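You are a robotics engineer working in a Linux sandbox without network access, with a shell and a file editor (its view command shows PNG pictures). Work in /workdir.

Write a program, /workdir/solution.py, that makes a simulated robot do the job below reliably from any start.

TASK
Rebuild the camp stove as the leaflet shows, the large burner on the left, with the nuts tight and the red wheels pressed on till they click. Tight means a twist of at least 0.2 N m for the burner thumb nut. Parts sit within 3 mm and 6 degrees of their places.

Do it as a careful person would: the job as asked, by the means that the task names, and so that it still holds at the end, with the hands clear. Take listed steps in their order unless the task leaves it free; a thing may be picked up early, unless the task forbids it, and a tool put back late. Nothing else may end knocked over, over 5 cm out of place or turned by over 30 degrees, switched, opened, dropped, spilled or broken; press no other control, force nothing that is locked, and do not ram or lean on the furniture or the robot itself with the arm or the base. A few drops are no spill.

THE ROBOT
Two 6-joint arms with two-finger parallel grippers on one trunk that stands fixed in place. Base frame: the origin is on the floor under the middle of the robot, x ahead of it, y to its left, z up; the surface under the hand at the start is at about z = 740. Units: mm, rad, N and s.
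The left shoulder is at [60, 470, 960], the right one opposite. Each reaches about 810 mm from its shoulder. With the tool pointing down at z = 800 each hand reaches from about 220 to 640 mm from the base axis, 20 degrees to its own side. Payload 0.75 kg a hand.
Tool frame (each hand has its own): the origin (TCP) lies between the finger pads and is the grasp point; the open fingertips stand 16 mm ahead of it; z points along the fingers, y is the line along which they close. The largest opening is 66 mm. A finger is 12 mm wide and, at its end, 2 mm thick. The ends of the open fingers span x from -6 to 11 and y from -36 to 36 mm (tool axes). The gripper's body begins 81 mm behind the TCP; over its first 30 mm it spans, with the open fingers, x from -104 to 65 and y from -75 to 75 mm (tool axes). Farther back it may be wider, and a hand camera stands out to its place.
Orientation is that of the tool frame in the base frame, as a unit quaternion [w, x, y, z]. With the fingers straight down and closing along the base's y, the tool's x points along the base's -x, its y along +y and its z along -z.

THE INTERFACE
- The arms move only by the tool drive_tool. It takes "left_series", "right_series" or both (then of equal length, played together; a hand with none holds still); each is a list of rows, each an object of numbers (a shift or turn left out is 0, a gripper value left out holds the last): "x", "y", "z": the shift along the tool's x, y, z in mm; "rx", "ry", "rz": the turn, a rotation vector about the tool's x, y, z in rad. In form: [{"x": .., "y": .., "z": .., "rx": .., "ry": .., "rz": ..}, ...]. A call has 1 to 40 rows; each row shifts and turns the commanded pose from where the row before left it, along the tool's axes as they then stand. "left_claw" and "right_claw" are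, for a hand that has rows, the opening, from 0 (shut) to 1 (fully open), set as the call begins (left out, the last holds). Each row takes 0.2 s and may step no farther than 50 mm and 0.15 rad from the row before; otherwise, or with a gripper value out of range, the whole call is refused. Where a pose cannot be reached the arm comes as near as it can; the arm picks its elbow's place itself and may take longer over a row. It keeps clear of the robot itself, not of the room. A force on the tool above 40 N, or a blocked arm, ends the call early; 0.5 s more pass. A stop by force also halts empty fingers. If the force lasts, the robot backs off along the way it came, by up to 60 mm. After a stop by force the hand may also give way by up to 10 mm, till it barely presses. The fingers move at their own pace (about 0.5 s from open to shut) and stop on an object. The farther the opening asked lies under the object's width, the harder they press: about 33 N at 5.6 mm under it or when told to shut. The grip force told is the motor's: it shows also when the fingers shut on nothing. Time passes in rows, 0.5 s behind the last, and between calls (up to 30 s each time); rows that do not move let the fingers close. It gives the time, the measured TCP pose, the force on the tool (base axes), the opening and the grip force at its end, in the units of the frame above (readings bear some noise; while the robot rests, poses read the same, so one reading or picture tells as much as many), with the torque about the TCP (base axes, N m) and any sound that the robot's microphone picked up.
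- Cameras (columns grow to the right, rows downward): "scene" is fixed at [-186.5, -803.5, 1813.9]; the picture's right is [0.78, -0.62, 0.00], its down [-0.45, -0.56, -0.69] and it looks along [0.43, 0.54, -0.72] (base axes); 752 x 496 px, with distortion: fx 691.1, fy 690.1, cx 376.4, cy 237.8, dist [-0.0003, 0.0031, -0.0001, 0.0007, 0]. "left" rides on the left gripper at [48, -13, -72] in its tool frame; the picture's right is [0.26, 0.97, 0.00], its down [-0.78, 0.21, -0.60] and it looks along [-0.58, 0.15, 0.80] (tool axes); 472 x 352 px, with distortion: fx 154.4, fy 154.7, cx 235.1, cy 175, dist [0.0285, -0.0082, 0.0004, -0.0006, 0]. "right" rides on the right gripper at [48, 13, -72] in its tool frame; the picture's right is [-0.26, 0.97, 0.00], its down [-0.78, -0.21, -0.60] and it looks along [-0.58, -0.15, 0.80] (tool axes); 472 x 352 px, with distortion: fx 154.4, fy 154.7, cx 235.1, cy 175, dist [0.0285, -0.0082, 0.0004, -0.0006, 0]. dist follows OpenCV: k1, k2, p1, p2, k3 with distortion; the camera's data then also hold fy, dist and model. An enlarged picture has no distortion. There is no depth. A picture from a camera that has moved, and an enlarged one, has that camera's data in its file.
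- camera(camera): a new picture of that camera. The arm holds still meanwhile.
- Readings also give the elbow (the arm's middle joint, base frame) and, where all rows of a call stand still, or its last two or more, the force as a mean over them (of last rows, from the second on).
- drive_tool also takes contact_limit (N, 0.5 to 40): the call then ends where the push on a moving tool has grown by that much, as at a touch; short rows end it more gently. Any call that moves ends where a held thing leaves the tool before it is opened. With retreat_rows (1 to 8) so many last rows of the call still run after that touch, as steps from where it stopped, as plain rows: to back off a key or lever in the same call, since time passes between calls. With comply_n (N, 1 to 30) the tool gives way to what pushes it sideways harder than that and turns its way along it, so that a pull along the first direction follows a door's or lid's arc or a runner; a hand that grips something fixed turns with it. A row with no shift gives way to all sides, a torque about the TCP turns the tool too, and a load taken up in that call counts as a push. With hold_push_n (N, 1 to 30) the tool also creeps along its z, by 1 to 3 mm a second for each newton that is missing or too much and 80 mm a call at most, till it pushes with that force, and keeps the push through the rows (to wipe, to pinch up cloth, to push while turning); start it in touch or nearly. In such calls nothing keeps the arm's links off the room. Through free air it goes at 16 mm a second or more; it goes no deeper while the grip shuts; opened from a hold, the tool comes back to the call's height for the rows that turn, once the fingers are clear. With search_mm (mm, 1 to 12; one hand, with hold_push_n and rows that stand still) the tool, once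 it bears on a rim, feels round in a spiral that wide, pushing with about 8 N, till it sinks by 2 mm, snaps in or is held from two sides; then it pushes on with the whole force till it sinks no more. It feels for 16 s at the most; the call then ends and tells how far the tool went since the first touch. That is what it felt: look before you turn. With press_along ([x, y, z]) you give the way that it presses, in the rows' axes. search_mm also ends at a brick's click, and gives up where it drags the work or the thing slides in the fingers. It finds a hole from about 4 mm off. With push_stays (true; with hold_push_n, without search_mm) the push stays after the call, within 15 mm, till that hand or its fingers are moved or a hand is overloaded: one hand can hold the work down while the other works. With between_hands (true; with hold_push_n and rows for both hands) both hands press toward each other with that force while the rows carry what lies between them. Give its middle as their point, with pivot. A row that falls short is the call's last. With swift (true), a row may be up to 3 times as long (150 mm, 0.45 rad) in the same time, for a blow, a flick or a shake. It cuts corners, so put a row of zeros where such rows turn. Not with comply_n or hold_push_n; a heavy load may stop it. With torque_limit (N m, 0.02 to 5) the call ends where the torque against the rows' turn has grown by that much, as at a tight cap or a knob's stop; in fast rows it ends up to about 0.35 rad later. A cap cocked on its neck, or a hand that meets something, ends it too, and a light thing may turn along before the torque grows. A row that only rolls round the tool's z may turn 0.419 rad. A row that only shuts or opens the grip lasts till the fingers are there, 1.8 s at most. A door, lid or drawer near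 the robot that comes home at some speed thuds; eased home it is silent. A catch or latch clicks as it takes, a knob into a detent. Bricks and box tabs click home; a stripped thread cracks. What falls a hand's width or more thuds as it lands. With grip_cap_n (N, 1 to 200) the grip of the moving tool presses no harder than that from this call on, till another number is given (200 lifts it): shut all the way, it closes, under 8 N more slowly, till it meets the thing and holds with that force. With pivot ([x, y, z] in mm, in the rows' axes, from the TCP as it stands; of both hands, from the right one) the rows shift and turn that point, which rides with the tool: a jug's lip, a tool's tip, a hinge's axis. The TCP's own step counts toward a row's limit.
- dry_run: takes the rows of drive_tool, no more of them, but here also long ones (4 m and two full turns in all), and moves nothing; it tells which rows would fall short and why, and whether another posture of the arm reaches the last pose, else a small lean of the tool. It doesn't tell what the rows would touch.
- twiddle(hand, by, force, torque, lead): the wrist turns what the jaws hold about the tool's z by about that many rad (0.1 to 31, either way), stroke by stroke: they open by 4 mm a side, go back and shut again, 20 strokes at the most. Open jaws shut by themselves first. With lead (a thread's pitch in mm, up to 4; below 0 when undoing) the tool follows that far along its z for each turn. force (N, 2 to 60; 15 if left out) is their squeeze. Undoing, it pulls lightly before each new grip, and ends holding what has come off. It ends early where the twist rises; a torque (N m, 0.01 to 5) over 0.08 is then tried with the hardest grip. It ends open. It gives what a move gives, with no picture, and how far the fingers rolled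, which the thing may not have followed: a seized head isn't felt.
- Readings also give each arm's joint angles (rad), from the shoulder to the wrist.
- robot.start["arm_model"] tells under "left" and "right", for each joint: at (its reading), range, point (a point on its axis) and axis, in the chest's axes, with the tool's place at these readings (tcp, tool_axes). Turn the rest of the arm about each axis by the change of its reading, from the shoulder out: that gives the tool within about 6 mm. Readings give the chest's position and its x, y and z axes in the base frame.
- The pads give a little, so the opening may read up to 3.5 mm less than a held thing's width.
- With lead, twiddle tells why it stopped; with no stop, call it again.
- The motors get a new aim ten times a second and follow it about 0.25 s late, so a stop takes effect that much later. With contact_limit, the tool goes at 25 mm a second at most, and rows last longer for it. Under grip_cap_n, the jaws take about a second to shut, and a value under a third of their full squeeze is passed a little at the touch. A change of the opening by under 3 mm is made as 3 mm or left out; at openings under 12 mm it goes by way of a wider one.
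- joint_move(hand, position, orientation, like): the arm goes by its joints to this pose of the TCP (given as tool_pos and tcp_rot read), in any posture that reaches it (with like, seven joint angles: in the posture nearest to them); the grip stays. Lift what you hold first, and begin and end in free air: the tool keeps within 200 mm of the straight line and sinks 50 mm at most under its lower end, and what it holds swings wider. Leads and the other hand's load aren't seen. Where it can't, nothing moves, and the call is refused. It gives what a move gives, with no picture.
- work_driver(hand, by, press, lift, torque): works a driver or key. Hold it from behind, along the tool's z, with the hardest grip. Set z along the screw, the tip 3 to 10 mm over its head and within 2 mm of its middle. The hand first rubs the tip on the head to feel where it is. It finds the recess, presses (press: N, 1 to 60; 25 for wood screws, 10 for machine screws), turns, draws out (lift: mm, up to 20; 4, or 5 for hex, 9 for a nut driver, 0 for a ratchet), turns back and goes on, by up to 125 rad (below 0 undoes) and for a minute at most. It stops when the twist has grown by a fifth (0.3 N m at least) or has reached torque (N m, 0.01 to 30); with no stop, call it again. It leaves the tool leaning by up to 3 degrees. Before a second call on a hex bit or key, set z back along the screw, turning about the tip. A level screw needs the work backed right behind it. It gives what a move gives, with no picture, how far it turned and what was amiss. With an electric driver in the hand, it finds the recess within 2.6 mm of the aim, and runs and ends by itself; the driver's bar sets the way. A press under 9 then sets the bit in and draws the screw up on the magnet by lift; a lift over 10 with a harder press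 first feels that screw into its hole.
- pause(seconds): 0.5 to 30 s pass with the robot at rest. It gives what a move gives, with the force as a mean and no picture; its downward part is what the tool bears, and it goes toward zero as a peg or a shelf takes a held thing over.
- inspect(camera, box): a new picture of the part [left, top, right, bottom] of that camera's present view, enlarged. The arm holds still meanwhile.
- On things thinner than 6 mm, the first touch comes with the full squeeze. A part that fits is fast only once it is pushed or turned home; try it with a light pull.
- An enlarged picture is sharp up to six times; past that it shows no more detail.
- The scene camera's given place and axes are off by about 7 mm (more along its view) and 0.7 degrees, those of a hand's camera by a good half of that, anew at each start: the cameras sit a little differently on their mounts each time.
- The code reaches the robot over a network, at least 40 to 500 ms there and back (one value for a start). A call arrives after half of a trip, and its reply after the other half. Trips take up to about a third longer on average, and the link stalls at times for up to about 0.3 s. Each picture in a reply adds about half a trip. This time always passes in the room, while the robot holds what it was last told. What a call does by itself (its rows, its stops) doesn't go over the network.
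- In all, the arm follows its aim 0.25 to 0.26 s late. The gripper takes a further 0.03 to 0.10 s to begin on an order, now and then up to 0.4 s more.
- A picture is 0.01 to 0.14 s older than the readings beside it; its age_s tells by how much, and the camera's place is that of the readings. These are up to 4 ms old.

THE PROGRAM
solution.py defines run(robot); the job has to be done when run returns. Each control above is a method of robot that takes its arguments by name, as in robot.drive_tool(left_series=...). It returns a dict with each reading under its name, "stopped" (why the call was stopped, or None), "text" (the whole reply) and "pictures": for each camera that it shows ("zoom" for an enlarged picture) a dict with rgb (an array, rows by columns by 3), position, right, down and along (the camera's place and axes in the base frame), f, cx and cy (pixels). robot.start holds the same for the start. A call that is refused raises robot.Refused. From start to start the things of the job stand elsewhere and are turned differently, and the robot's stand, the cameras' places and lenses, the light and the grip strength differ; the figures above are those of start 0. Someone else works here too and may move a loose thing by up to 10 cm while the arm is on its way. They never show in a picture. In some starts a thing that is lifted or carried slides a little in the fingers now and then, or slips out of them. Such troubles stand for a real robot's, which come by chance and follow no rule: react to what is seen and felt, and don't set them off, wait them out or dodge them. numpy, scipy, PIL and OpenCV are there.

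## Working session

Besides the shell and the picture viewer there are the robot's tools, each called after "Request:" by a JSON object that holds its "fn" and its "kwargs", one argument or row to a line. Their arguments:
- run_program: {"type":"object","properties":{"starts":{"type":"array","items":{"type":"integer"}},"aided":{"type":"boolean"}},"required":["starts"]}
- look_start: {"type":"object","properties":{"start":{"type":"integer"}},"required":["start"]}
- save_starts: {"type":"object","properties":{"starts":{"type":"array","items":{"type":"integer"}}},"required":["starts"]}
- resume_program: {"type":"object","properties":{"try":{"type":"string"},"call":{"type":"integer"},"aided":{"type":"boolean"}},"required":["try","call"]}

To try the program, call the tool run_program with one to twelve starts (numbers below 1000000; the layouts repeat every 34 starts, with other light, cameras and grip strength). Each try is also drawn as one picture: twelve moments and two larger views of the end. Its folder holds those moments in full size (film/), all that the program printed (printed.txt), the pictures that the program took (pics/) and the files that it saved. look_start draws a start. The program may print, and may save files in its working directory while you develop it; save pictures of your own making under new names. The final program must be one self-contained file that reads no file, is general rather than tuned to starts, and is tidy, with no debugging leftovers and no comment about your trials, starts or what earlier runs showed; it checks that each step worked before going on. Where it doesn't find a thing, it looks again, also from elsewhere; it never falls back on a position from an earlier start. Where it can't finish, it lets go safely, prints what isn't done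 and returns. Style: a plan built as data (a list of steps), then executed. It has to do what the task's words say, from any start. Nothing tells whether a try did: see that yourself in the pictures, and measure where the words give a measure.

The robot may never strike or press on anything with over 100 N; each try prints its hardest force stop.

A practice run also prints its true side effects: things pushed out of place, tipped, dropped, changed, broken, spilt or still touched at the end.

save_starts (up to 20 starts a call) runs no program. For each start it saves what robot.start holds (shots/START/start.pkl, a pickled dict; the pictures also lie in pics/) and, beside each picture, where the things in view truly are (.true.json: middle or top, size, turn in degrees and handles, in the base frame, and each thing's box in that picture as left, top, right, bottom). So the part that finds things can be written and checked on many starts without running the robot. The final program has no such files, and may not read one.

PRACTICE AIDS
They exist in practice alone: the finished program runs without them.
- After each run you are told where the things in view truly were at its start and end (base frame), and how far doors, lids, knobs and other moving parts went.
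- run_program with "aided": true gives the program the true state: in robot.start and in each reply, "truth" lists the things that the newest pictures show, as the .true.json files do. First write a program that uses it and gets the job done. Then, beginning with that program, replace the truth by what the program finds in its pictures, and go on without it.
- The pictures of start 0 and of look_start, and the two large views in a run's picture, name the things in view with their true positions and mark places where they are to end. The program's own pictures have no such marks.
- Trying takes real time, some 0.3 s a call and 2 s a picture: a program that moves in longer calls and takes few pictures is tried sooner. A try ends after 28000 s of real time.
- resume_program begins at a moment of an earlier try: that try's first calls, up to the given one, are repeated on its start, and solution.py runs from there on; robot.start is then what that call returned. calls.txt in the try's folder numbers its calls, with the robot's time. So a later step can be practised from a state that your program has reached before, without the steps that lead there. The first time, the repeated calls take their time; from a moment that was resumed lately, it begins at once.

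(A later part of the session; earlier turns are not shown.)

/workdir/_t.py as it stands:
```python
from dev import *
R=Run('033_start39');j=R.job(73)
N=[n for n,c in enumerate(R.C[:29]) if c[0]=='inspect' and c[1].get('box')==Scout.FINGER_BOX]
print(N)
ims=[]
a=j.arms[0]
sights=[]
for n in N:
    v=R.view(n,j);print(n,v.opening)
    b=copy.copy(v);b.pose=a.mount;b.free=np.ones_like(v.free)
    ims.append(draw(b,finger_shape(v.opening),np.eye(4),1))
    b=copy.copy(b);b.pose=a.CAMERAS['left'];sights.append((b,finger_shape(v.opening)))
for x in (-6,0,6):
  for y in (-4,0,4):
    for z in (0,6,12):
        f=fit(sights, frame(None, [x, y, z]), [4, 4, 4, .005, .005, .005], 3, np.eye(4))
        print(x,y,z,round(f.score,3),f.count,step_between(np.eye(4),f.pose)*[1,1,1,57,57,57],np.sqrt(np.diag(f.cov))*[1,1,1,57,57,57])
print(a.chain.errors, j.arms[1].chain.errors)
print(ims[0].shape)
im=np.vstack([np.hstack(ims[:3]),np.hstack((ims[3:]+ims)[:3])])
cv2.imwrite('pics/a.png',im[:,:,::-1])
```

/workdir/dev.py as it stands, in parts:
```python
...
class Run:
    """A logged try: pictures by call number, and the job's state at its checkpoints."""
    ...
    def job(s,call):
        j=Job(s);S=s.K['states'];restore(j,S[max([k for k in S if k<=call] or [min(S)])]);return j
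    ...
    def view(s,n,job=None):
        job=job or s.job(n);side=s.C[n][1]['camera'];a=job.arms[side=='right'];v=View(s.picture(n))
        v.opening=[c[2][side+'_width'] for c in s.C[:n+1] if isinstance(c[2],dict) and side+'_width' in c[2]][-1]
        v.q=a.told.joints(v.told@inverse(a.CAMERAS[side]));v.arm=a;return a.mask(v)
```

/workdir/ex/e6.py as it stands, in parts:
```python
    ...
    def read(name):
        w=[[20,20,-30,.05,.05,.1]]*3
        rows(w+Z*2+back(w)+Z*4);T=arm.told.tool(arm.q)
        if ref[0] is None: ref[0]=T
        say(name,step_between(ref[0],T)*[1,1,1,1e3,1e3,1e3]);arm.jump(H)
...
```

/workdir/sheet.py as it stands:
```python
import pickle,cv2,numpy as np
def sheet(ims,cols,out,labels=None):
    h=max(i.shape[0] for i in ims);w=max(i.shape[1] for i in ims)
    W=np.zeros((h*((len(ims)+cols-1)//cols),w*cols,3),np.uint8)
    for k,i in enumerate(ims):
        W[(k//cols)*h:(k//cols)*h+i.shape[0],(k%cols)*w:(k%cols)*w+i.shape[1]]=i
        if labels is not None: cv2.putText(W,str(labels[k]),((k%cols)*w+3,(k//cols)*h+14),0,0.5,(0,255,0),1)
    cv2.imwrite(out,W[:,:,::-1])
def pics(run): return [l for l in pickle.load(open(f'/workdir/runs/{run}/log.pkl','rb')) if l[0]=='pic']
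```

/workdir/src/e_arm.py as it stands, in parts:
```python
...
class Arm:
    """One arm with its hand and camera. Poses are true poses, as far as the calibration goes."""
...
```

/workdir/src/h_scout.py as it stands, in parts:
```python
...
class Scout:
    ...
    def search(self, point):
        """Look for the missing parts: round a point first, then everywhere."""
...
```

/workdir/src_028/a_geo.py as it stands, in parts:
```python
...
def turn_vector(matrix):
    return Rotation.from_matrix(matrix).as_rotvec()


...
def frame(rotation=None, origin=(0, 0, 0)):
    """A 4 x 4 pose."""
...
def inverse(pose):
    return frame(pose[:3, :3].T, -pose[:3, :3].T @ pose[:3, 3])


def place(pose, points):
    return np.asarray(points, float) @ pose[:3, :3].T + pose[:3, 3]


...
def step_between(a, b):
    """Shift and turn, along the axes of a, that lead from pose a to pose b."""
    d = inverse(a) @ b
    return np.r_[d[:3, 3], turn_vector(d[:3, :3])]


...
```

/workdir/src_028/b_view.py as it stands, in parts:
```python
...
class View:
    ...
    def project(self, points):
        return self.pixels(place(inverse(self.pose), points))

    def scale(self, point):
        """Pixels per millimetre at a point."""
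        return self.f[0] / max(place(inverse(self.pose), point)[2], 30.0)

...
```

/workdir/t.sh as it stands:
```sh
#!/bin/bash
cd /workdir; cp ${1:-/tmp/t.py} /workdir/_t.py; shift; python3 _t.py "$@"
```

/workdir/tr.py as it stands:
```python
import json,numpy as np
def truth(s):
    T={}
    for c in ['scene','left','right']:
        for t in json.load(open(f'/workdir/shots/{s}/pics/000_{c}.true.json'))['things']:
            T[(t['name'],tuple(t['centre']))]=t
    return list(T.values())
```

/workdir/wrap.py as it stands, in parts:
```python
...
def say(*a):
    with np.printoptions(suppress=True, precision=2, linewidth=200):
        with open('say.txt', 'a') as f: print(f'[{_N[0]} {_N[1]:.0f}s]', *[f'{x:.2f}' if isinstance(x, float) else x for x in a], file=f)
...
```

View /workdir/pics/a.png

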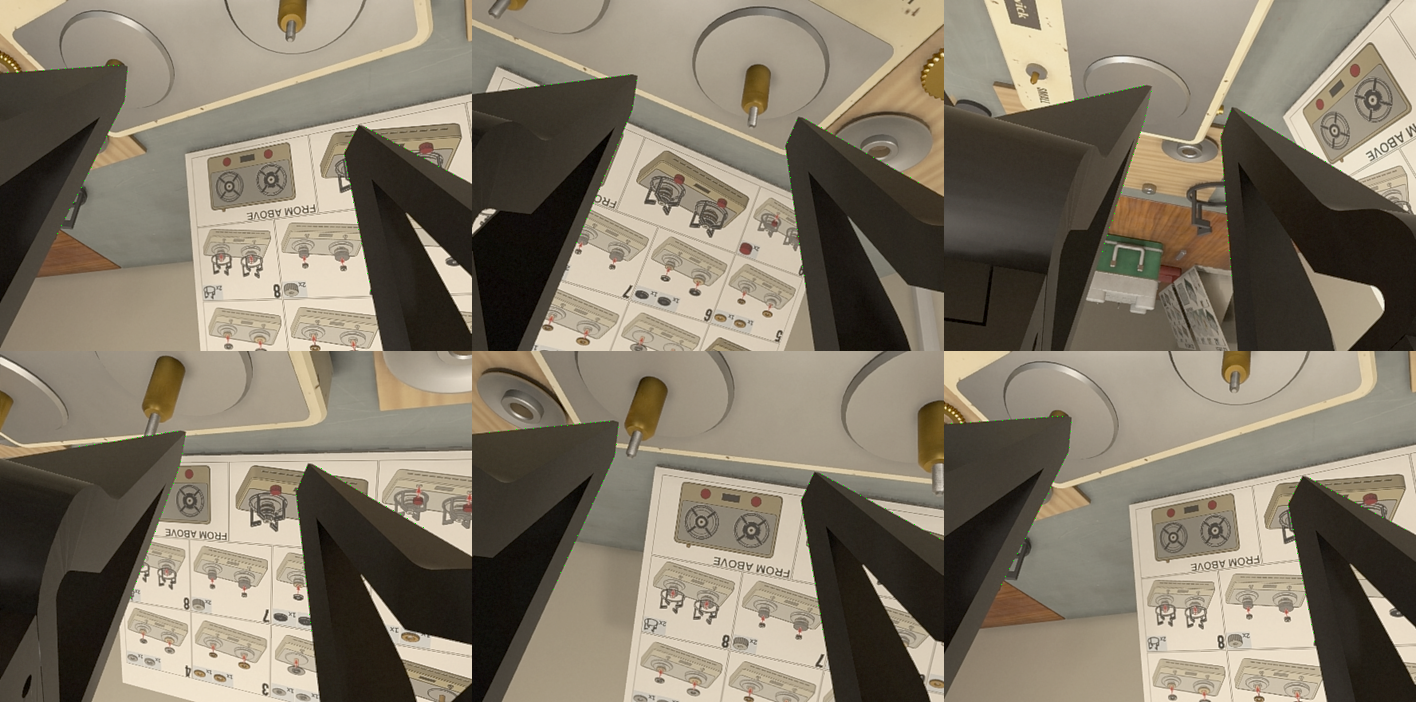

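```bash
cd /workdir && cat > /tmp/t.py <<'E'
from dev import *
import os
for d in sorted(glob.glob('runs/0[23][389]_start*')):
    if not os.path.exists(d+'/log.pkl'): continue
    C,K=pickle.load(open(d+'/log.pkl','rb'))
    S=C[0][2];out=[]
    for side in('left','right'):
        w,x,y,z=S[side+'_tcp_rot'];T=frame(Rotation.from_quat([x,y,z,w]).as_matrix(),S[side+'_tool_pos'])
        p=S['pictures'][side];axes=np.array([p['right'],p['down'],p['along']]).T
        P=frame(Rotation.from_matrix(axes).as_matrix(),p['position'])
        m=inverse(T)@P
        out.append((m[:3,3]-Arm.CAMERAS[side][:3,3], 57*step_between(Arm.CAMERAS[side],m)[3:], p['f'],p['cx'],p['cy']))
    print(d[5:],*out[0],'|',*out[1])
E
./t.sh
```

```text
023_start10 [0.41 0.62 0.07] [ 0.08  0.08 -0.09] 154.4 235.1 175.0 | [ 0.38  0.16 -0.69] [ 0.02  0.06 -0.04] 154.4 235.1 175.0
023_start11 [-0.42  0.83 -0.09] [-0.03  0.02  0.05] 154.4 235.1 175.0 | [ 0.01 -0.03 -0.34] [-0.04 -0.02  0.09] 154.4 235.1 175.0
023_start3 [0.23 1.22 0.07] [-0.   -0.01  0.05] 154.4 235.1 175.0 | [ 0.13  0.05 -0.65] [ 0.02  0.01 -0.05] 154.4 235.1 175.0
028_start14 [-0.42 -0.98  0.34] [-0.02 -0.   -0.  ] 154.4 235.1 175.0 | [-0.39 -0.79 -0.61] [0.12 0.   0.01] 154.4 235.1 175.0
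028_start15 [-0.48  0.17  0.12] [-0.13  0.02  0.07] 154.4 235.1 175.0 | [-0.51 -0.09 -0.87] [-0.04  0.05  0.07] 154.4 235.1 175.0
028_start18 [0.65 0.68 0.59] [0.05 0.1  0.08] 154.4 235.1 175.0 | [ 0.63  0.51 -0.82] [ 0.16 -0.06  0.07] 154.4 235.1 175.0
028_start21 [ 0.15 -0.83  0.22] [0.11 0.03 0.1 ] 154.4 235.1 175.0 | [-0.03 -0.39 -0.48] [0.14 0.08 0.08] 154.4 235.1 175.0
028_start22 [-1.   -0.83  0.21] [ 0.03  0.08 -0.05] 154.4 235.1 175.0 | [-0.09 -0.53 -0.54] [-0.1   0.1  -0.02] 154.4 235.1 175.0
028_start24 [-0.35 -0.29  0.19] [ 0.   -0.17 -0.03] 154.4 235.1 175.0 | [-0.15 -0.44 -0.68] [ 0.03 -0.09 -0.  ] 154.4 235.1 175.0
028_start25 [1.11 0.42 0.27] [-0.09 -0.09 -0.02] 154.4 235.1 175.0 | [ 0.64  0.22 -0.51] [ 0.04 -0.14 -0.06] 154.4 235.1 175.0
028_start27 [0.41 0.67 0.14] [0.03 0.06 0.01] 154.4 235.1 175.0 | [ 0.05  0.21 -0.17] [ 0.03  0.05 -0.03] 154.4 235.1 175.0
028_start28 [-0.05 -0.52  0.17] [ 0.03 -0.02  0.04] 154.4 235.1 175.0 | [ 0.18 -0.44 -0.49] [-0.01  0.    0.02] 154.4 235.1 175.0
028_start29 [0.47 0.91 0.41] [-0.06 -0.11  0.1 ] 154.4 235.1 175.0 | [ 0.21  0.06 -0.69] [ 0.03 -0.05  0.12] 154.4 235.1 175.0
028_start30 [-0.4  -0.33  0.32] [-0.15 -0.01 -0.01] 154.4 235.1 175.0 | [-0.52  0.11 -0.47] [ 0.01  0.06 -0.02] 154.4 235.1 175.0
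028_start31 [-1.09  0.23 -0.05] [0.08 0.05 0.02] 154.4 235.1 175.0 | [-0.35  0.21 -0.43] [ 0.05 -0.04  0.03] 154.4 235.1 175.0
029_start34 [ 0.48  0.18 -0.22] [ 0.08 -0.03  0.05] 154.4 235.1 175.0 | [-0.55 -0.13  0.6 ] [-0.1  -0.1  -0.03] 154.4 235.1 175.0
029_start35 [ 0.28 -0.55  0.06] [-0.11 -0.11  0.05] 154.4 235.1 175.0 | [ 0.08 -0.79 -0.36] [-0.08  0.05  0.13] 154.4 235.1 175.0
029_start40 [-0.55  0.58  0.18] [ 0.08 -0.03 -0.01] 154.4 235.1 175.0 | [-0.4   0.17 -0.56] [ 0.03  0.03 -0.03] 154.4 235.1 175.0
029_start43 [0.83 0.66 0.14] [ 0.06 -0.11  0.02] 154.4 235.1 175.0 | [-0.09  0.01 -0.62] [ 0.13 -0.11  0.04] 154.4 235.1 175.0
029_start44 [0.63 0.22 0.16] [0.03 0.11 0.08] 154.4 235.1 175.0 | [ 0.54 -0.14 -0.49] [0.02 0.04 0.13] 154.4 235.1 175.0
029_start45 [-0.04 -0.63  0.28] [0.   0.02 0.01] 154.4 235.1 175.0 | [-0.44 -0.23 -0.65] [-0.1  -0.02 -0.12] 154.4 235.1 175.0
029_start48 [0.73 0.28 0.29] [0.05 0.04 0.02] 154.4 235.1 175.0 | [ 0.34 -0.08 -0.61] [ 0.09  0.04 -0.04] 154.4 235.1 175.0
029_start50 [-0.52  0.42  0.25] [0.12 0.07 0.11] 154.4 235.1 175.0 | [-0.35  0.21 -0.44] [0.09 0.05 0.07] 154.4 235.1 175.0
029_start51 [-0.87 -0.43  0.02] [-0.05  0.01 -0.01] 154.4 235.1 175.0 | [-0.77 -0.15 -0.6 ] [0.05 0.04 0.07] 154.4 235.1 175.0
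029_start53 [ 1.05 -0.74  0.32] [-0.03  0.04  0.04] 154.4 235.1 175.0 | [ 0.4  -0.65 -0.34] [-0.01  0.15  0.07] 154.4 235.1 175.0
029_start54 [ 0.18 -0.74  0.22] [-0.01 -0.03  0.09] 154.4 235.1 175.0 | [-0.04 -0.34 -0.49] [-0.01 -0.1   0.03] 154.4 235.1 175.0
029_start57 [0.67 0.47 0.39] [0.01 0.06 0.03] 154.4 235.1 175.0 | [ 0.01 -0.29 -0.56] [ 0.01  0.01 -0.03] 154.4 235.1 175.0
033_start36 [ 0.78  0.38 -0.01] [-0.18  0.01  0.11] 154.4 235.1 175.0 | [ 0.21  0.21 -0.72] [-0.05  0.02  0.05] 154.4 235.1 175.0
033_start37 [1.03 0.16 0.54] [0.03 0.02 0.04] 154.4 235.1 175.0 | [ 0.46 -0.34 -0.49] [0.08 0.07 0.05] 154.4 235.1 175.0
033_start38 [-0.35  0.87  0.03] [ 0.07 -0.12 -0.11] 154.4 235.1 175.0 | [-0.17 -0.09 -0.77] [-0.02 -0.07 -0.07] 154.4 235.1 175.0
033_start39 [-3.18  1.73  4.22] [-0.07 -0.05 -0.  ] 154.4 235.1 175.0 | [-0.16  0.42 -0.42] [-0.16 -0.04 -0.  ] 154.4 235.1 175.0
033_start41 [0.98 0.31 0.31] [-0.11 -0.01  0.04] 154.4 235.1 175.0 | [ 0.36 -0.25 -0.74] [0.04 0.08 0.05] 154.4 235.1 175.0
033_start42 [ 0.46 -0.58  0.56] [-0.02  0.11 -0.01] 154.4 235.1 175.0 | [ 0.16 -0.19 -0.62] [ 0.06  0.04 -0.06] 154.4 235.1 175.0
033_start46 [ 0.58 -0.59  0.19] [ 0.02 -0.04  0.16] 154.4 235.1 175.0 | [ 0.47 -0.49 -0.71] [0.05 0.01 0.2 ] 154.4 235.1 175.0
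033_start47 [ 0.12 -0.63  0.22] [0.1  0.08 0.07] 154.4 235.1 175.0 | [ 0.01 -0.49 -0.56] [0.1  0.03 0.13] 154.4 235.1 175.0
033_start60 [0.55 0.32 0.16] [-0.03  0.05  0.06] 154.4 235.1 175.0 | [ 0.36  0.01 -0.66] [0.06 0.05 0.06] 154.4 235.1 175.0
033_start66 [-0.07 -0.54  0.12] [-0.02 -0.03  0.02] 154.4 235.1 175.0 | [-0.17 -0.2  -0.37] [-0.03  0.01  0.1 ] 154.4 235.1 175.0
033_start67 [0.65 0.57 0.04] [ 0.1  -0.06 -0.06] 154.4 235.1 175.0 | [ 0.35  0.02 -0.42] [ 0.14 -0.14 -0.11] 154.4 235.1 175.0
033_start69 [0.75 0.11 0.4 ] [ 0.02 -0.02  0.05] 154.4 235.1 175.0 | [ 0.68 -0.29 -0.26] [-0.08  0.03  0.12] 154.4 235.1 175.0
```

```bash
cd /workdir && cat > /tmp/t.py <<'E'
from dev import *
import os
first=True
for d in sorted(glob.glob('runs/0[23][389]_start*')):
    if not os.path.exists(d+'/log.pkl'): continue
    C,K=pickle.load(open(d+'/log.pkl','rb'))
    last={};M={'left':[],'right':[]}
    for n,c in enumerate(C):
        if not isinstance(c[2],dict): continue
        S=c[2]
        if c[0] in('camera','inspect'):
            if first: print(c[0],S.keys(),S.get('text'));first=c[0]=='camera'
            side=c[1]['camera']
            if side=='scene': continue
            p=list(S['pictures'].values())[0]
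            if c[0]=='inspect': pos=np.array(p['position'])
            else: pos=np.array(p['position'])
            M[side].append(place(inverse(last[side]),pos)-Arm.CAMERAS[side][:3,3])
        for side in('left','right'):
          if side+'_tcp_rot' in S:
            w,x,y,z=S[side+'_tcp_rot'];last[side]=frame(Rotation.from_quat([x,y,z,w]).as_matrix(),S[side+'_tool_pos'])
    print(d[5:],*[x for s in M for x in (np.median(M[s],0),np.std(M[s],0),np.abs(M[s]-np.median(M[s],0)).max().round(2),'|')])
E
./t.sh
```

```text
camera dict_keys(['stopped', 'text', 'taken', 'pictures']) taken
camera dict_keys(['stopped', 'text', 'taken', 'pictures']) taken
inspect dict_keys(['stopped', 'text', '1.90 times; it has an f, cx and cy of its own', 'pictures']) 1.90 times; it has an f, cx and cy of its own
023_start10 [1.04 0.53 0.06] [0.2  0.35 0.34] 1.26 | [ 0.21  0.25 -0.61] [0.27 0.17 0.3 ] 2.0 |
023_start11 [0.46 0.73 0.06] [0.3  0.22 0.16] 0.64 | [-0.22  0.06 -0.52] [0.22 0.2  0.22] 0.48 |
023_start3 [0.9  0.57 0.13] [0.47 0.35 0.21] 1.85 | [-0.15  0.29 -0.53] [0.25 0.25 0.16] 0.6 |
028_start14 [-0.64 -0.66  0.61] [0.38 0.6  0.21] 1.7 | [-0.09 -0.55 -0.71] [0.21 0.18 0.13] 0.42 |
028_start15 [-0.3   0.68  0.24] [0.42 0.29 0.21] 1.1 | [-0.2  -0.31 -0.46] [0.22 0.19 0.16] 0.66 |
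028_start18 [0.94 0.4  0.32] [0.42 0.42 0.24] 1.25 | [-0.12  0.27 -0.5 ] [0.31 0.27 0.2 ] 0.83 |
028_start21 [ 0.02 -0.5   0.21] [0.47 0.33 0.25] 1.34 | [ 0.23 -0.3  -0.6 ] [0.19 0.25 0.21] 0.93 |
028_start22 [-0.6  -0.38  0.39] [0.44 0.43 0.21] 1.61 | [ 0.02 -0.47 -0.55] [0.2  0.2  0.17] 0.52 |
028_start24 [-0.45 -0.1   0.44] [0.25 0.33 0.26] 1.12 | [-0.14 -0.44 -0.51] [0.28 0.23 0.23] 1.08 |
028_start25 [ 1.1   0.   -0.23] [0.37 0.5  0.31] 1.54 | [-0.    0.25 -0.62] [0.29 0.21 0.19] 0.87 |
028_start27 [ 0.76  0.39 -0.27] [0.32 0.35 0.23] 0.89 | [-0.15  0.18 -0.45] [0.24 0.27 0.22] 1.09 |
028_start28 [-0.07 -0.59  0.2 ] [0.36 0.31 0.26] 1.44 | [ 0.22 -0.24 -0.53] [0.19 0.26 0.17] 0.6 |
028_start29 [ 0.83  0.41 -0.04] [0.28 0.34 0.26] 1.17 | [-0.04  0.19 -0.46] [0.27 0.18 0.17] 0.59 |
028_start30 [-0.41  0.19  0.46] [0.38 0.47 0.25] 1.01 | [-0.19 -0.41 -0.51] [0.27 0.24 0.19] 0.87 |
028_start31 [-0.18  0.69  0.22] [0.42 0.29 0.3 ] 1.25 | [-0.28 -0.3  -0.44] [0.24 0.25 0.19] 0.62 |
029_start34 [ 0.62 -0.06  0.05] [0.28 0.42 0.19] 1.61 | [-0.67 -0.09  0.51] [0.25 0.26 0.19] 0.74 |
029_start35 [-0.19 -0.56  0.36] [0.38 0.33 0.28] 1.16 | [ 0.24 -0.29 -0.52] [0.22 0.22 0.18] 0.65 |
029_start40 [-0.06  0.8   0.2 ] [0.38 0.34 0.22] 1.33 | [-0.31 -0.1  -0.35] [0.22 0.25 0.2 ] 0.79 |
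029_start43 [ 1.03 -0.01  0.14] [0.29 0.45 0.22] 1.4 | [ 0.    0.22 -0.6 ] [0.34 0.19 0.21] 1.02 |
029_start44 [ 0.74 -0.1  -0.27] [0.37 0.35 0.31] 1.48 | [-0.03  0.19 -0.49] [0.3  0.21 0.23] 0.69 |
029_start45 [-0.58 -0.31  0.27] [0.42 0.36 0.24] 1.84 | [ 0.03 -0.38 -0.51] [0.29 0.23 0.24] 0.96 |
029_start48 [ 0.98 -0.19 -0.02] [0.3  0.42 0.34] 1.37 | [ 0.09  0.2  -0.58] [0.36 0.21 0.26] 1.92 |
029_start50 [-0.09  0.76  0.23] [0.39 0.29 0.27] 0.98 | [-0.29 -0.04 -0.41] [0.22 0.24 0.2 ] 0.77 |
029_start51 [-0.81  0.35  0.57] [0.37 0.45 0.18] 1.26 | [-0.18 -0.51 -0.59] [0.3  0.2  0.16] 0.85 |
029_start53 [ 0.5  -0.94  0.13] [0.58 0.47 0.36] 1.69 | [ 0.27 -0.16 -0.47] [0.22 0.3  0.21] 0.79 |
029_start54 [-0.1  -0.58  0.16] [0.38 0.26 0.34] 1.04 | [ 0.17 -0.38 -0.59] [0.25 0.26 0.32] 1.68 |
029_start57 [ 0.86 -0.14  0.03] [0.31 0.42 0.23] 1.46 | [ 0.2   0.18 -0.56] [0.27 0.16 0.18] 0.85 |
033_start36 [0.73 0.09 0.1 ] [0.35 0.45 0.22] 1.08 | [ 0.04  0.11 -0.55] [0.26 0.2  0.17] 0.65 |
033_start37 [ 0.87 -0.31  0.17] [0.28 0.47 0.21] 1.46 | [ 0.19  0.18 -0.54] [0.29 0.18 0.17] 0.71 |
033_start38 [ 0.63  0.86 -0.12] [0.37 0.3  0.26] 1.1 | [-0.25  0.07 -0.5 ] [0.21 0.29 0.2 ] 0.79 |
033_start39 [-2.63  1.7   4.3 ] [0.39 0.24 0.25] 1.32 | [-0.29  0.18 -0.37] [0.26 0.23 0.23] 0.93 |
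033_start41 [ 0.93 -0.17  0.09] [0.27 0.49 0.25] 1.3 | [ 0.21  0.21 -0.5 ] [0.27 0.17 0.19] 0.78 |
033_start42 [ 0.19 -0.55  0.77] [0.42 0.29 0.18] 1.1 | [ 0.18 -0.24 -0.53] [0.21 0.21 0.18] 0.69 |
033_start46 [ 0.15 -0.81  0.24] [0.52 0.32 0.34] 1.7 | [ 0.36 -0.15 -0.58] [0.23 0.24 0.17] 0.82 |
033_start47 [-0.1  -0.4   0.26] [0.3  0.21 0.25] 1.0 | [ 0.18 -0.29 -0.52] [0.2  0.22 0.2 ] 0.6 |
033_start60 [ 0.67 -0.28 -0.01] [0.28 0.32 0.22] 1.05 | [ 0.12  0.08 -0.49] [0.29 0.2  0.18] 0.78 |
033_start66 [-0.42 -0.33  0.16] [0.39 0.34 0.2 ] 1.05 | [ 0.05 -0.37 -0.54] [0.24 0.23 0.19] 1.09 |
033_start67 [ 0.99 -0.17 -0.07] [0.28 0.42 0.31] 1.31 | [ 0.08  0.17 -0.54] [0.31 0.21 0.18] 0.67 |
033_start69 [ 0.67 -0.37 -0.05] [0.3  0.34 0.28] 1.13 | [ 0.19  0.08 -0.5 ] [0.23 0.25 0.2 ] 0.8 |
```

```bash
cd /workdir && cat > /tmp/t.py <<'E'
from dev import *
import os
for d in sorted(glob.glob('runs/033_start*')):
    if not os.path.exists(d+'/log.pkl'): continue
    C,K=pickle.load(open(d+'/log.pkl','rb'))
    last={};M={'left':[],'right':[]}
    for n,c in enumerate(C):
        if not isinstance(c[2],dict): continue
        S=c[2]
        if c[0] in('camera','inspect'):
            side=c[1]['camera']
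            if side=='scene': continue
            p=list(S['pictures'].values())[0]
            axes=np.array([p['right'],p['down'],p['along']]).T
            P=frame(Rotation.from_matrix(axes).as_matrix(),p['position'])
            M[side].append((last[side],P,n))
        for side in('left','right'):
          if side+'_tcp_rot' in S:
            w,x,y,z=S[side+'_tcp_rot'];last[side]=frame(Rotation.from_quat([x,y,z,w]).as_matrix(),S[side+'_tool_pos'])
    for s in M:
        A=np.vstack([np.hstack([np.eye(3),T[:3,:3]]) for T,P,n in M[s]]);b=np.hstack([P[:3,3]-place(T,Arm.CAMERAS[s][:3,3]) for T,P,n in M[s]])
        x=np.linalg.lstsq(np.vstack([A,0.1*np.eye(6)]),np.r_[b,np.zeros(6)],rcond=None)[0];r=(b-A@x).reshape(-1,3)
        rot=np.array([57.3*turn_vector(P[:3,:3]@(T@Arm.CAMERAS[s])[:3,:3].T) for T,P,n in M[s]])
        print(d[5:],s,'base',x[:3],'tool',x[3:],'res',r.std(0),np.abs(r).max().round(2),'rot',rot.mean(0),rot.std(0),np.abs(rot-rot.mean(0)).max().round(2))
print(C[1][2]['text'])
E
./t.sh
```

```text
033_start36 left base [-0.7   0.42 -0.67] tool [-0.04  0.06 -0.5 ] res [0.16 0.17 0.19] 0.64 rot [ 0.04 -0.1  -0.03] [0.05 0.05 0.05] 0.17
033_start36 right base [-0.31  0.23  0.12] tool [ 0.05 -0.19 -0.44] res [0.18 0.16 0.17] 0.56 rot [ 0.06 -0.09 -0.01] [0.05 0.05 0.06] 0.2
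033_start37 left base [-0.85  0.15 -0.47] tool [ 0.11  0.04 -0.18] res [0.16 0.17 0.18] 0.56 rot [ 0.04  0.04 -0.03] [0.04 0.05 0.06] 0.16
033_start37 right base [-0.41  0.05  0.49] tool [ 0.03 -0.13 -0.03] res [0.15 0.14 0.18] 0.57 rot [ 0.04  0.04 -0.02] [0.04 0.05 0.06] 0.26
033_start38 left base [ 0.1   0.85 -0.46] tool [ 0.02  0.12 -0.27] res [0.13 0.16 0.18] 0.55 rot [-0.14 -0.02 -0.  ] [0.04 0.05 0.05] 0.14
033_start38 right base [0.06 0.38 0.2 ] tool [ 0.02 -0.14 -0.33] res [0.15 0.19 0.2 ] 0.78 rot [-0.13 -0.01  0.04] [0.05 0.05 0.05] 0.21
033_start39 left base [ 0.29  0.83 -0.62] tool [-2.99  0.94  3.76] res [0.17 0.15 0.24] 1.43 rot [-0.07 -0.08 -0.04] [0.05 0.05 0.05] 0.19
033_start39 right base [0.15 0.47 0.16] tool [ 0.05 -0.15 -0.36] res [0.19 0.17 0.19] 0.58 rot [-0.06 -0.09 -0.02] [0.05 0.05 0.04] 0.14
033_start41 left base [-0.82  0.47 -0.76] tool [-0.05  0.07 -0.51] res [0.16 0.17 0.17] 0.51 rot [ 0.08 -0.04  0.02] [0.05 0.05 0.06] 0.22
033_start41 right base [-0.38  0.19  0.13] tool [ 0.01 -0.09 -0.4 ] res [0.15 0.15 0.16] 0.44 rot [ 0.09 -0.06  0.04] [0.05 0.04 0.05] 0.15
033_start42 left base [-0.23 -0.66 -0.54] tool [ 0.2  -0.01  0.2 ] res [0.16 0.15 0.15] 0.41 rot [0.06 0.01 0.07] [0.05 0.04 0.06] 0.21
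033_start42 right base [-0.06 -0.3   0.44] tool [ 0.15 -0.07 -0.05] res [0.17 0.15 0.2 ] 0.75 rot [0.07 0.   0.08] [0.04 0.04 0.08] 0.35
033_start46 left base [-0.68 -0.81 -0.61] tool [ 0.05  0.1  -0.35] res [0.14 0.18 0.16] 0.48 rot [ 0.04  0.01 -0.1 ] [0.04 0.05 0.07] 0.2
033_start46 right base [-0.32 -0.31  0.13] tool [ 0.01 -0.15 -0.43] res [0.15 0.17 0.15] 0.57 rot [ 0.05  0.03 -0.09] [0.05 0.05 0.05] 0.15
033_start47 left base [-0.15 -0.73 -0.48] tool [ 0.08  0.12 -0.36] res [0.13 0.16 0.25] 1.17 rot [ 0.08  0.04 -0.07] [0.05 0.04 0.04] 0.1
033_start47 right base [-0.09 -0.25 -0.02] tool [ 0.02 -0.2  -0.52] res [0.16 0.18 0.2 ] 0.7 rot [ 0.09  0.04 -0.03] [0.05 0.05 0.08] 0.28
033_start60 left base [-0.66  0.21 -0.51] tool [ 0.07  0.12 -0.42] res [0.15 0.17 0.19] 0.39 rot [ 0.02 -0.04 -0.06] [0.05 0.05 0.04] 0.14
033_start60 right base [-0.35  0.14  0.1 ] tool [ 0.03 -0.17 -0.38] res [0.19 0.18 0.14] 0.44 rot [ 0.04 -0.04 -0.01] [0.04 0.05 0.08] 0.19
033_start66 left base [ 0.29 -0.7  -0.47] tool [ 0.02  0.03 -0.38] res [0.19 0.18 0.15] 0.51 rot [ 0.01 -0.05 -0.03] [0.05 0.05 0.06] 0.23
033_start66 right base [ 0.13 -0.35  0.13] tool [-0.03 -0.06 -0.38] res [0.17 0.18 0.2 ] 1.1 rot [ 0.04 -0.05 -0.01] [0.04 0.04 0.05] 0.16
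033_start67 left base [-0.79  0.39 -0.6 ] tool [ 0.08  0.06 -0.4 ] res [0.15 0.17 0.19] 0.53 rot [-0.12  0.1   0.01] [0.05 0.04 0.05] 0.1
033_start67 right base [-0.38  0.23  0.22] tool [ 0.05 -0.18 -0.32] res [0.16 0.15 0.17] 0.54 rot [-0.12  0.09  0.05] [0.04 0.05 0.05] 0.17
033_start69 left base [-0.71 -0.11 -0.72] tool [-0.04  0.12 -0.58] res [0.17 0.14 0.21] 0.54 rot [ 0.03 -0.   -0.11] [0.05 0.05 0.05] 0.1
033_start69 right base [-0.35 -0.03  0.07] tool [ 0.01 -0.13 -0.43] res [0.16 0.16 0.2 ] 0.48 rot [ 0.04 -0.03 -0.07] [0.05 0.04 0.06] 0.15
clock: 1.1
left_tool_pos: [353.7, 6.2, 971.4]
left_tcp_rot: [-0.004, 0.001, 1.0, 0.007]
left_wrist_force: [-1.9, 4.6, -1.3]
left_mean force: [-1.91, 3.41, -1.48]
left_torque: [-0.04, -0.03, 0.0]
left_width: 66.0
left_gripper_force: 0.0
left_joint angles: [1.005, 0.792, 0.0, 0.635, 0.002, 1.731, 1.005]
left_elbow: [197.2, 254.0, 1128.0]
right_tool_pos: [318.2, -346.8, 1075.5]
right_tcp_rot: [-0.004, 0.0, 1.0, -0.003]
right_wrist_force: [0.8, -0.3, -0.4]
right_mean force: [-0.24, -0.55, -0.72]
right_torque: [0.04, -0.09, 0.02]
right_width: 66.0
right_gripper_force: 0.0
right_joint angles: [0.447, -0.236, 0.0, 1.775, -0.002, 1.611, 0.447]
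right_elbow: [49.0, -475.0, 1266.1]
chest position: [-0.1, -0.1, 959.8]
chest axes: [[1.0, 0.0, 0.0], [0.0, 1.0, 0.0], [0.0, 0.0, 1.0]]
```

```bash
cd /workdir && grep -n "\.told\b" src/*.py | cut -c1-140; cat > /tmp/t.py <<'E'
from dev import *
R=Run('033_start39')
ims=[]
for n in (474,478,480,489,546,573,582,584,586,677,717,721):
    j=R.job(n);v=R.view(n,j)
    p=place(j.bench.stove,[-80,0,55]);u=v.project(p);s=v.scale(p)*32
    M=np.array([[200/s*0.75,0,150-200/s*0.75*u[0]],[0,200/s*0.75,150-200/s*0.75*u[1]]])
    im=cv2.warpAffine(v.rgb,M,(300,300),flags=cv2.INTER_CUBIC);cv2.putText(im,str(n),(5,20),0,0.7,(0,255,0),2);ims.append(im)
cv2.imwrite('pics/a.png',np.vstack([np.hstack(ims[k:k+4]) for k in (0,4,8)])[:,:,::-1])
E
./t.sh
```

```text
src/b_view.py:16:        self.told = self.pose
src/e_arm.py:32:        self.told = self.chain = Chain(self.shoulder)
src/e_arm.py:44:        self.q = self.told.joints(frame(Rotation.from_quat([x, y, z, w]).as_matrix(), reply[f"{self.side}_tool_pos"]))
src/e_arm.py:46:        self.twist = -self.told.tool(self.q)[:3, 2] @ reply[f"{self.side}_torque"] - self.ROLL_FRICTION
src/e_arm.py:75:            poses = [self.told.tool(q) for q in np.linspace(self.command, command, count + 1)]
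src/e_arm.py:84:        self.command = self.told.joints(reached)
src/e_arm.py:132:        told = self.told.tool(command)
src/e_arm.py:212:        view.q, view.opening = self.told.joints(view.told @ inverse(self.CAMERAS[self.side])), self.opening
```

View /workdir/pics/a.png

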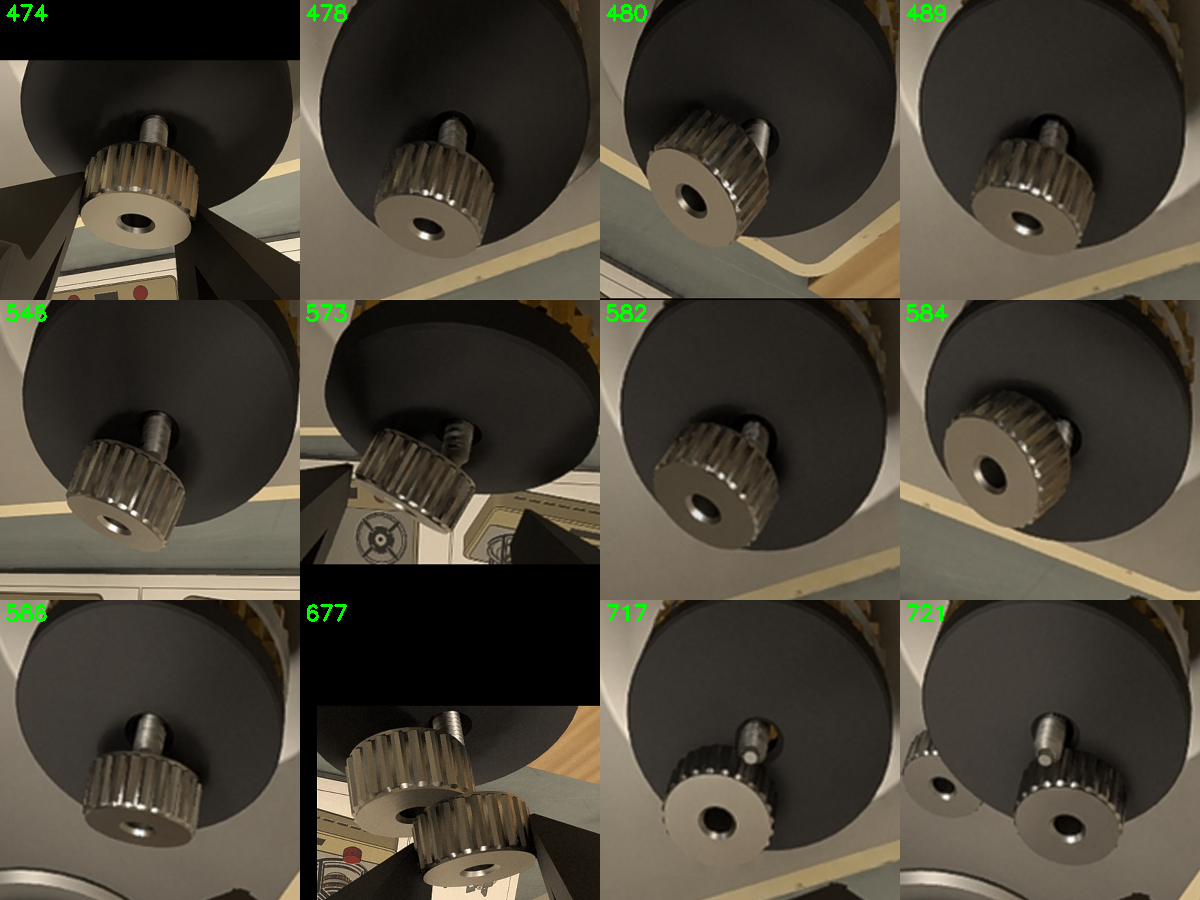

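```bash
cd /workdir && cat src/f_find.py; python3 - <<'E'
import glob,re
import numpy as np
A=[];S={}
for f in sorted(glob.glob('runs/0[23][389]_start*/say.txt')):
    if 'start39' in f: continue
    step=''
    L=open(f).read().split('\n')
    for i,l in enumerate(L):
        if 'STEP' in l: step=l
        if 'arrived' in l and 'thumb nut' in step:
            v=[float(x) for x in l.split('[')[2].strip('] ').split()]
            h=[float(x) for x in L[i-1].split('[')[2].split(']')[0].split()] if 'in hand' in L[i-1] else [0]*6
            A.append(v+[h[4]])
        m=re.search(r'on seat (.*?) (\d\.\d\d) \[(.*)\]',l)
        if m: S.setdefault(m[1],[]).append([float(m[2])]+[float(x) for x in m[3].split()])
A=np.array(A);np.set_printoptions(suppress=True,precision=2,linewidth=200)
print(np.sort(A[:,2]));print(np.sort(np.hypot(A[:,0],A[:,1])));print(np.sort(abs(A[:,3])))
for k,v in S.items():
    v=np.array(v);print(k,len(v),np.sort(v[:,0])[:12],np.percentile(v[:,0],[5,50]),'z',np.percentile(v[:,3],[0,1,50,99,100]),'tilt',np.percentile(np.hypot(v[:,4],v[:,5]),[50,95,100]))
E
```

```text
# ---------------------------------------------------------------- finding parts

class Part:
    """A part that has been seen somewhere."""

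    def __init__(self, kind, pose, score=1.0):
        self.kind, self.pose, self.score = kind, pose, score
        self.turn_left = np.inf

    @property
    def middle(self):
        return place(self.pose, [0, 0, self.kind.height / 2])

    def overlaps(self, other):
        return length((self.middle - other.middle)[:2]) < 0.8 * (self.kind.radius + other.kind.radius)


class Grid:
    """A grid on a level plane, onto which pictures are laid."""

    def __init__(self, low, high, height, pitch):
        self.low, self.pitch = np.array(low, float), pitch
        x, y = np.mgrid[low[0]:high[0]:pitch, low[1]:high[1]:pitch]
        self.points = np.stack([x, y, height + 0 * x], -1)

    def lay(self, view, image):
        """The picture as seen from above, and where it is valid."""
        uv = view.project(self.points).astype(np.float32)
        down = unit(view.pose[:3, 3] - self.points)[..., 2]
        soft = 0.4 * self.pitch * view.scale(self.points[view.shows(uv)].mean(0)) if view.shows(uv).any() else 1
        flat = cv2.remap(cv2.GaussianBlur(image, (0, 0), soft), uv[..., 0], uv[..., 1], cv2.INTER_LINEAR)
        return flat, view.shows(uv) & (down > 0.45)

    def cells(self, points):
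        index = np.rint((np.asarray(points)[..., :2] - self.low) / self.pitch).astype(int)
        return tuple(np.moveaxis(np.clip(index, 0, np.subtract(self.points.shape[:2], 1)), -1, 0))


def ring_kernel(radius, width):
    """Weights that answer to edges running round a circle, as in edge_field."""
    half = int(radius + 2.5 * width) + 1
    rows, columns = np.mgrid[-half:half + 1, -half:half + 1]
    ring = np.exp(-0.5 * ((np.hypot(rows, columns) - radius) / width) ** 2)
    return (ring / ring.sum() * np.exp(2j * np.arctan2(rows, columns))).astype(np.complex64)


def round_spots(view, kinds, grid, count):
    """For each kind, the places where the view shows circles of its size and a face of its colour."""
    tones, valid = grid.lay(view, view.tones)
    if valid.sum() < 300:
        return []
    rows, columns = (slice(index.min(), index.max() + 1) for index in np.nonzero(valid))
    tones, valid, points = tones[rows, columns], valid[rows, columns], grid.points[rows, columns]
    field = edge_field(tones, 0.7 * view.grain) * cv2.erode(valid.astype(np.uint8), np.ones((3, 3)))
    spots = []
    for kind in kinds:
        answer = 0
        for radius, weight in kind.circles:
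            kernel = ring_kernel(radius / grid.pitch, (0.5 + 0.03 * radius) / grid.pitch + 0.3)
            answer = answer + weight * sum(cv2.filter2D(part(field).astype(np.float32), -1, part(kernel),
                                                        borderType=cv2.BORDER_CONSTANT) for part in (np.real, np.imag))
        colour = (looks(kind.colour, np.maximum(tones ** 2 - 4, 0), view.paint) * valid).astype(np.float32)
        answer = answer * (0.15 + cv2.filter2D(colour, -1, np.abs(ring_kernel(kind.face[0] / grid.pitch, 1.0))))
        peaks = (answer == cv2.dilate(answer, np.ones((9, 9)))) & (answer > 0.04)
        order = np.argsort(-answer[peaks])[:count]
        for score, point in zip(answer[peaks][order], points[peaks][order]):
            ray = (point - view.pose[:3, 3]) / (point[2] - view.pose[2, 3])
            top = point + ray * (kind.face[1] - 8)
            spots.append(Part(kind, upright(top - kind.face[1] * UP), score))
    return spots


def share_shown(view, part):
    return view.shows(view.project(place(part.pose, part.kind.hull()))).mean()


def rated(views, kind, found):
    """The part that a fit stands for. Its score tells how well outline and colour agree with the pictures."""
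    colour = []
    for view in views:
        face = view.colours(place(found.pose, circle(*kind.face)))
        mirrors_hand = kind.colour == "steel" and length(view.pose[:3, 3] - found.pose[:3, 3]) < 200
        if len(face):
            colour.append(looks("mirror" if mirrors_hand else kind.colour, face, view.paint).mean())
    return Part(kind, found.pose, found.score * min(1.0, 0.2 + 1.2 * np.mean(colour)) if colour else 0.0)


def examine(views, guess, spread, enough=0.55):
    """Fit a part near a guess, lying flat or tipped."""
    kind = guess.kind
    merit = lambda view: (share_shown(view, guess) ** 3 * view.scale(guess.middle)
                          * unit(view.pose[:3, 3] - guess.middle)[2])
    views = [view for view in sorted(views, key=merit, reverse=True)[:3] if share_shown(view, guess) > 0.5]
    if not views:
        return Part(kind, guess.pose, 0.0)
    sights = [(view, kind.shape) for view in views]
    blur = min(1 + 0.06 * kind.radius, 3.0)
    spreads = [spread, spread, 5, .2, .2, .2]
    middle = frame(None, [0, 0, kind.height / 2])
    yaws = np.arange(8) * np.pi / 16 if kind.extras else [0.0]
    found = best_fit([fit(sights, guess.pose @ upright((0, 0, 0), yaw), spreads, blur) for yaw in yaws])
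    if found.score < enough:
        start = frame(about_z(yaw_of(found.pose)), guess.pose[:3, 3]) @ middle
        tipped = [start @ frame(turn(axis)) @ inverse(middle) for axis in circle(min(0.5, 7 / kind.radius), 0, 5)]
        found = best_fit([found] + [fit(sights, pose, spreads, blur) for pose in tipped])
    return rated(views, kind, found)


def find_parts(views, wanted, grid, others=()):
    """Find up to the wanted number of parts of each kind, away from the other parts."""
    spots = sorted((spot for view in views for spot in round_spots(view, list(wanted), grid, 4)),
                   key=lambda spot: -spot.score)
    tried, found = [], []
    for spot in spots:
        same = [other for other in tried if other.kind is spot.kind]
        sure = [part for part in found if part.score > 0.5]
        if (len(same) < wanted[spot.kind] + 4 and all(length(spot.middle - other.middle) > 9 for other in same)
                and sum(part.kind is spot.kind for part in sure) < wanted[spot.kind]
                and not any(spot.overlaps(part) for part in others)
                and not any(spot.overlaps(part) and part.kind is spot.kind for part in sure)):
            tried.append(spot)
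            found.append(examine(views, spot, 5))
    chosen = []
    for part in sorted(found, key=lambda part: -part.score * part.kind.radius ** 0.15):
        if (part.score > 0.25 and sum(other.kind is part.kind for other in chosen) < wanted[part.kind]
                and not any(part.overlaps(other) for other in [*chosen, *others])):
            chosen.append(part)
    return chosen
[4.73 4.91 4.92 5.   5.05 5.06 5.18 5.19 5.19 5.22 5.23 5.27 5.3  5.32 5.32 5.35 5.35 5.39 5.41 5.41 5.42 5.5  5.55 5.6  5.6  5.61 5.62 5.62 5.65 5.72 5.76 5.77 5.77 5.81 5.84 5.85 5.86 5.87 5.87
 5.88 5.89 5.9  5.91 5.93 5.96 5.97 5.99 5.99 6.01 6.03 6.04 6.1  6.12 6.17 6.21 6.21 6.21 6.26 6.27 6.28 6.32 6.43 6.45 6.49 6.53 6.68 6.71 6.87 7.51]
[0.11 0.16 0.23 0.23 0.24 0.25 0.26 0.28 0.29 0.3  0.3  0.32 0.34 0.36 0.36 0.41 0.43 0.44 0.44 0.46 0.48 0.5  0.51 0.53 0.54 0.56 0.56 0.57 0.58 0.61 0.64 0.65 0.69 0.73 0.74 0.76 0.77 0.77 0.78
 0.8  0.81 0.82 0.82 0.84 0.85 0.85 0.86 0.94 0.97 0.98 0.98 1.   1.02 1.02 1.02 1.08 1.15 1.15 1.18 1.2  1.2  1.27 1.27 1.31 1.34 1.46 1.53 2.31 6.49]
[0.   0.01 0.01 0.01 0.02 0.02 0.03 0.03 0.04 0.05 0.05 0.05 0.07 0.08 0.08 0.09 0.09 0.1  0.1  0.1  0.12 0.12 0.14 0.14 0.14 0.15 0.16 0.19 0.21 0.21 0.22 0.24 0.25 0.25 0.27 0.27 0.27 0.28 0.28
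 0.29 0.33 0.33 0.34 0.37 0.37 0.37 0.38 0.38 0.39 0.39 0.4  0.42 0.42 0.43 0.48 0.51 0.56 0.57 0.58 0.6  0.62 0.63 0.63 0.64 0.64 0.73 0.74 0.74 1.46]
large dish 43 [0.45 0.45 0.46 0.46 0.47 0.49 0.49 0.5  0.51 0.52 0.52 0.52] [0.46 0.57] z [-7.34 -7.29 -0.13  0.24  0.26] tilt [0.93 1.51 1.7 ]
small dish 34 [0.4  0.41 0.42 0.42 0.43 0.45 0.47 0.48 0.48 0.49 0.49 0.49] [0.42 0.51] z [-1.55 -1.21 -0.14  1.23  1.39] tilt [1.25 8.52 8.64]
large ribbed ring 77 [0.04 0.05 0.06 0.06 0.07 0.08 0.1  0.1  0.12 0.31 0.33 0.34] [0.07 0.48] z [-5.37 -4.33  0.83  2.74  5.2 ] tilt [0.53 2.74 4.46]
small ribbed ring 83 [0.05 0.05 0.06 0.07 0.07 0.08 0.08 0.09 0.09 0.09 0.09 0.09] [0.07 0.42] z [-7.88 -4.78  0.12  1.89  1.9 ] tilt [0.8  3.94 5.22]
large plain ring 37 [0.07 0.08 0.08 0.42 0.45 0.45 0.46 0.52 0.53 0.53 0.55 0.56] [0.08 0.63] z [-2.27 -2.15 -0.19  1.25  1.84] tilt [1.07 1.86 2.49]
small plain ring 34 [0.47 0.49 0.5  0.51 0.51 0.52 0.52 0.52 0.55 0.56 0.56 0.57] [0.5  0.58] z [-2.28 -1.98 -0.34  0.17  0.23] tilt [1.09 1.8  1.87]
large plate 34 [0.58 0.62 0.63 0.64 0.64 0.64 0.64 0.65 0.65 0.65 0.65 0.66] [0.63 0.7 ] z [-0.96 -0.95 -0.57 -0.03  0.02] tilt [0.25 0.49 2.2 ]
small plate 37 [0.04 0.07 0.08 0.6  0.62 0.63 0.64 0.64 0.64 0.65 0.65 0.65] [0.08 0.68] z [-8.21 -6.04 -0.8   2.41  3.86] tilt [0.48 2.03 4.84]
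thumb nut 678 [0.12 0.13 0.13 0.13 0.14 0.14 0.48 0.5  0.5  0.51 0.51 0.51] [0.54 0.68] z [-1.15 -0.45  2.94  7.01 16.48] tilt [0.48 1.66 9.25]
pan support 145 [0.06 0.07 0.08 0.08 0.08 0.1  0.13 0.19 0.24 0.47 0.47 0.51] [0.2  0.62] z [-7.96 -7.73  0.15  0.81  0.98] tilt [0.34 1.18 4.35]
red wheel 136 [0.62 0.63 0.63 0.63 0.63 0.64 0.64 0.65 0.66 0.67 0.67 0.67] [0.65 0.75] z [-3.98 -3.34 -0.61  0.75  0.83] tilt [1.14 2.96 3.68]
```

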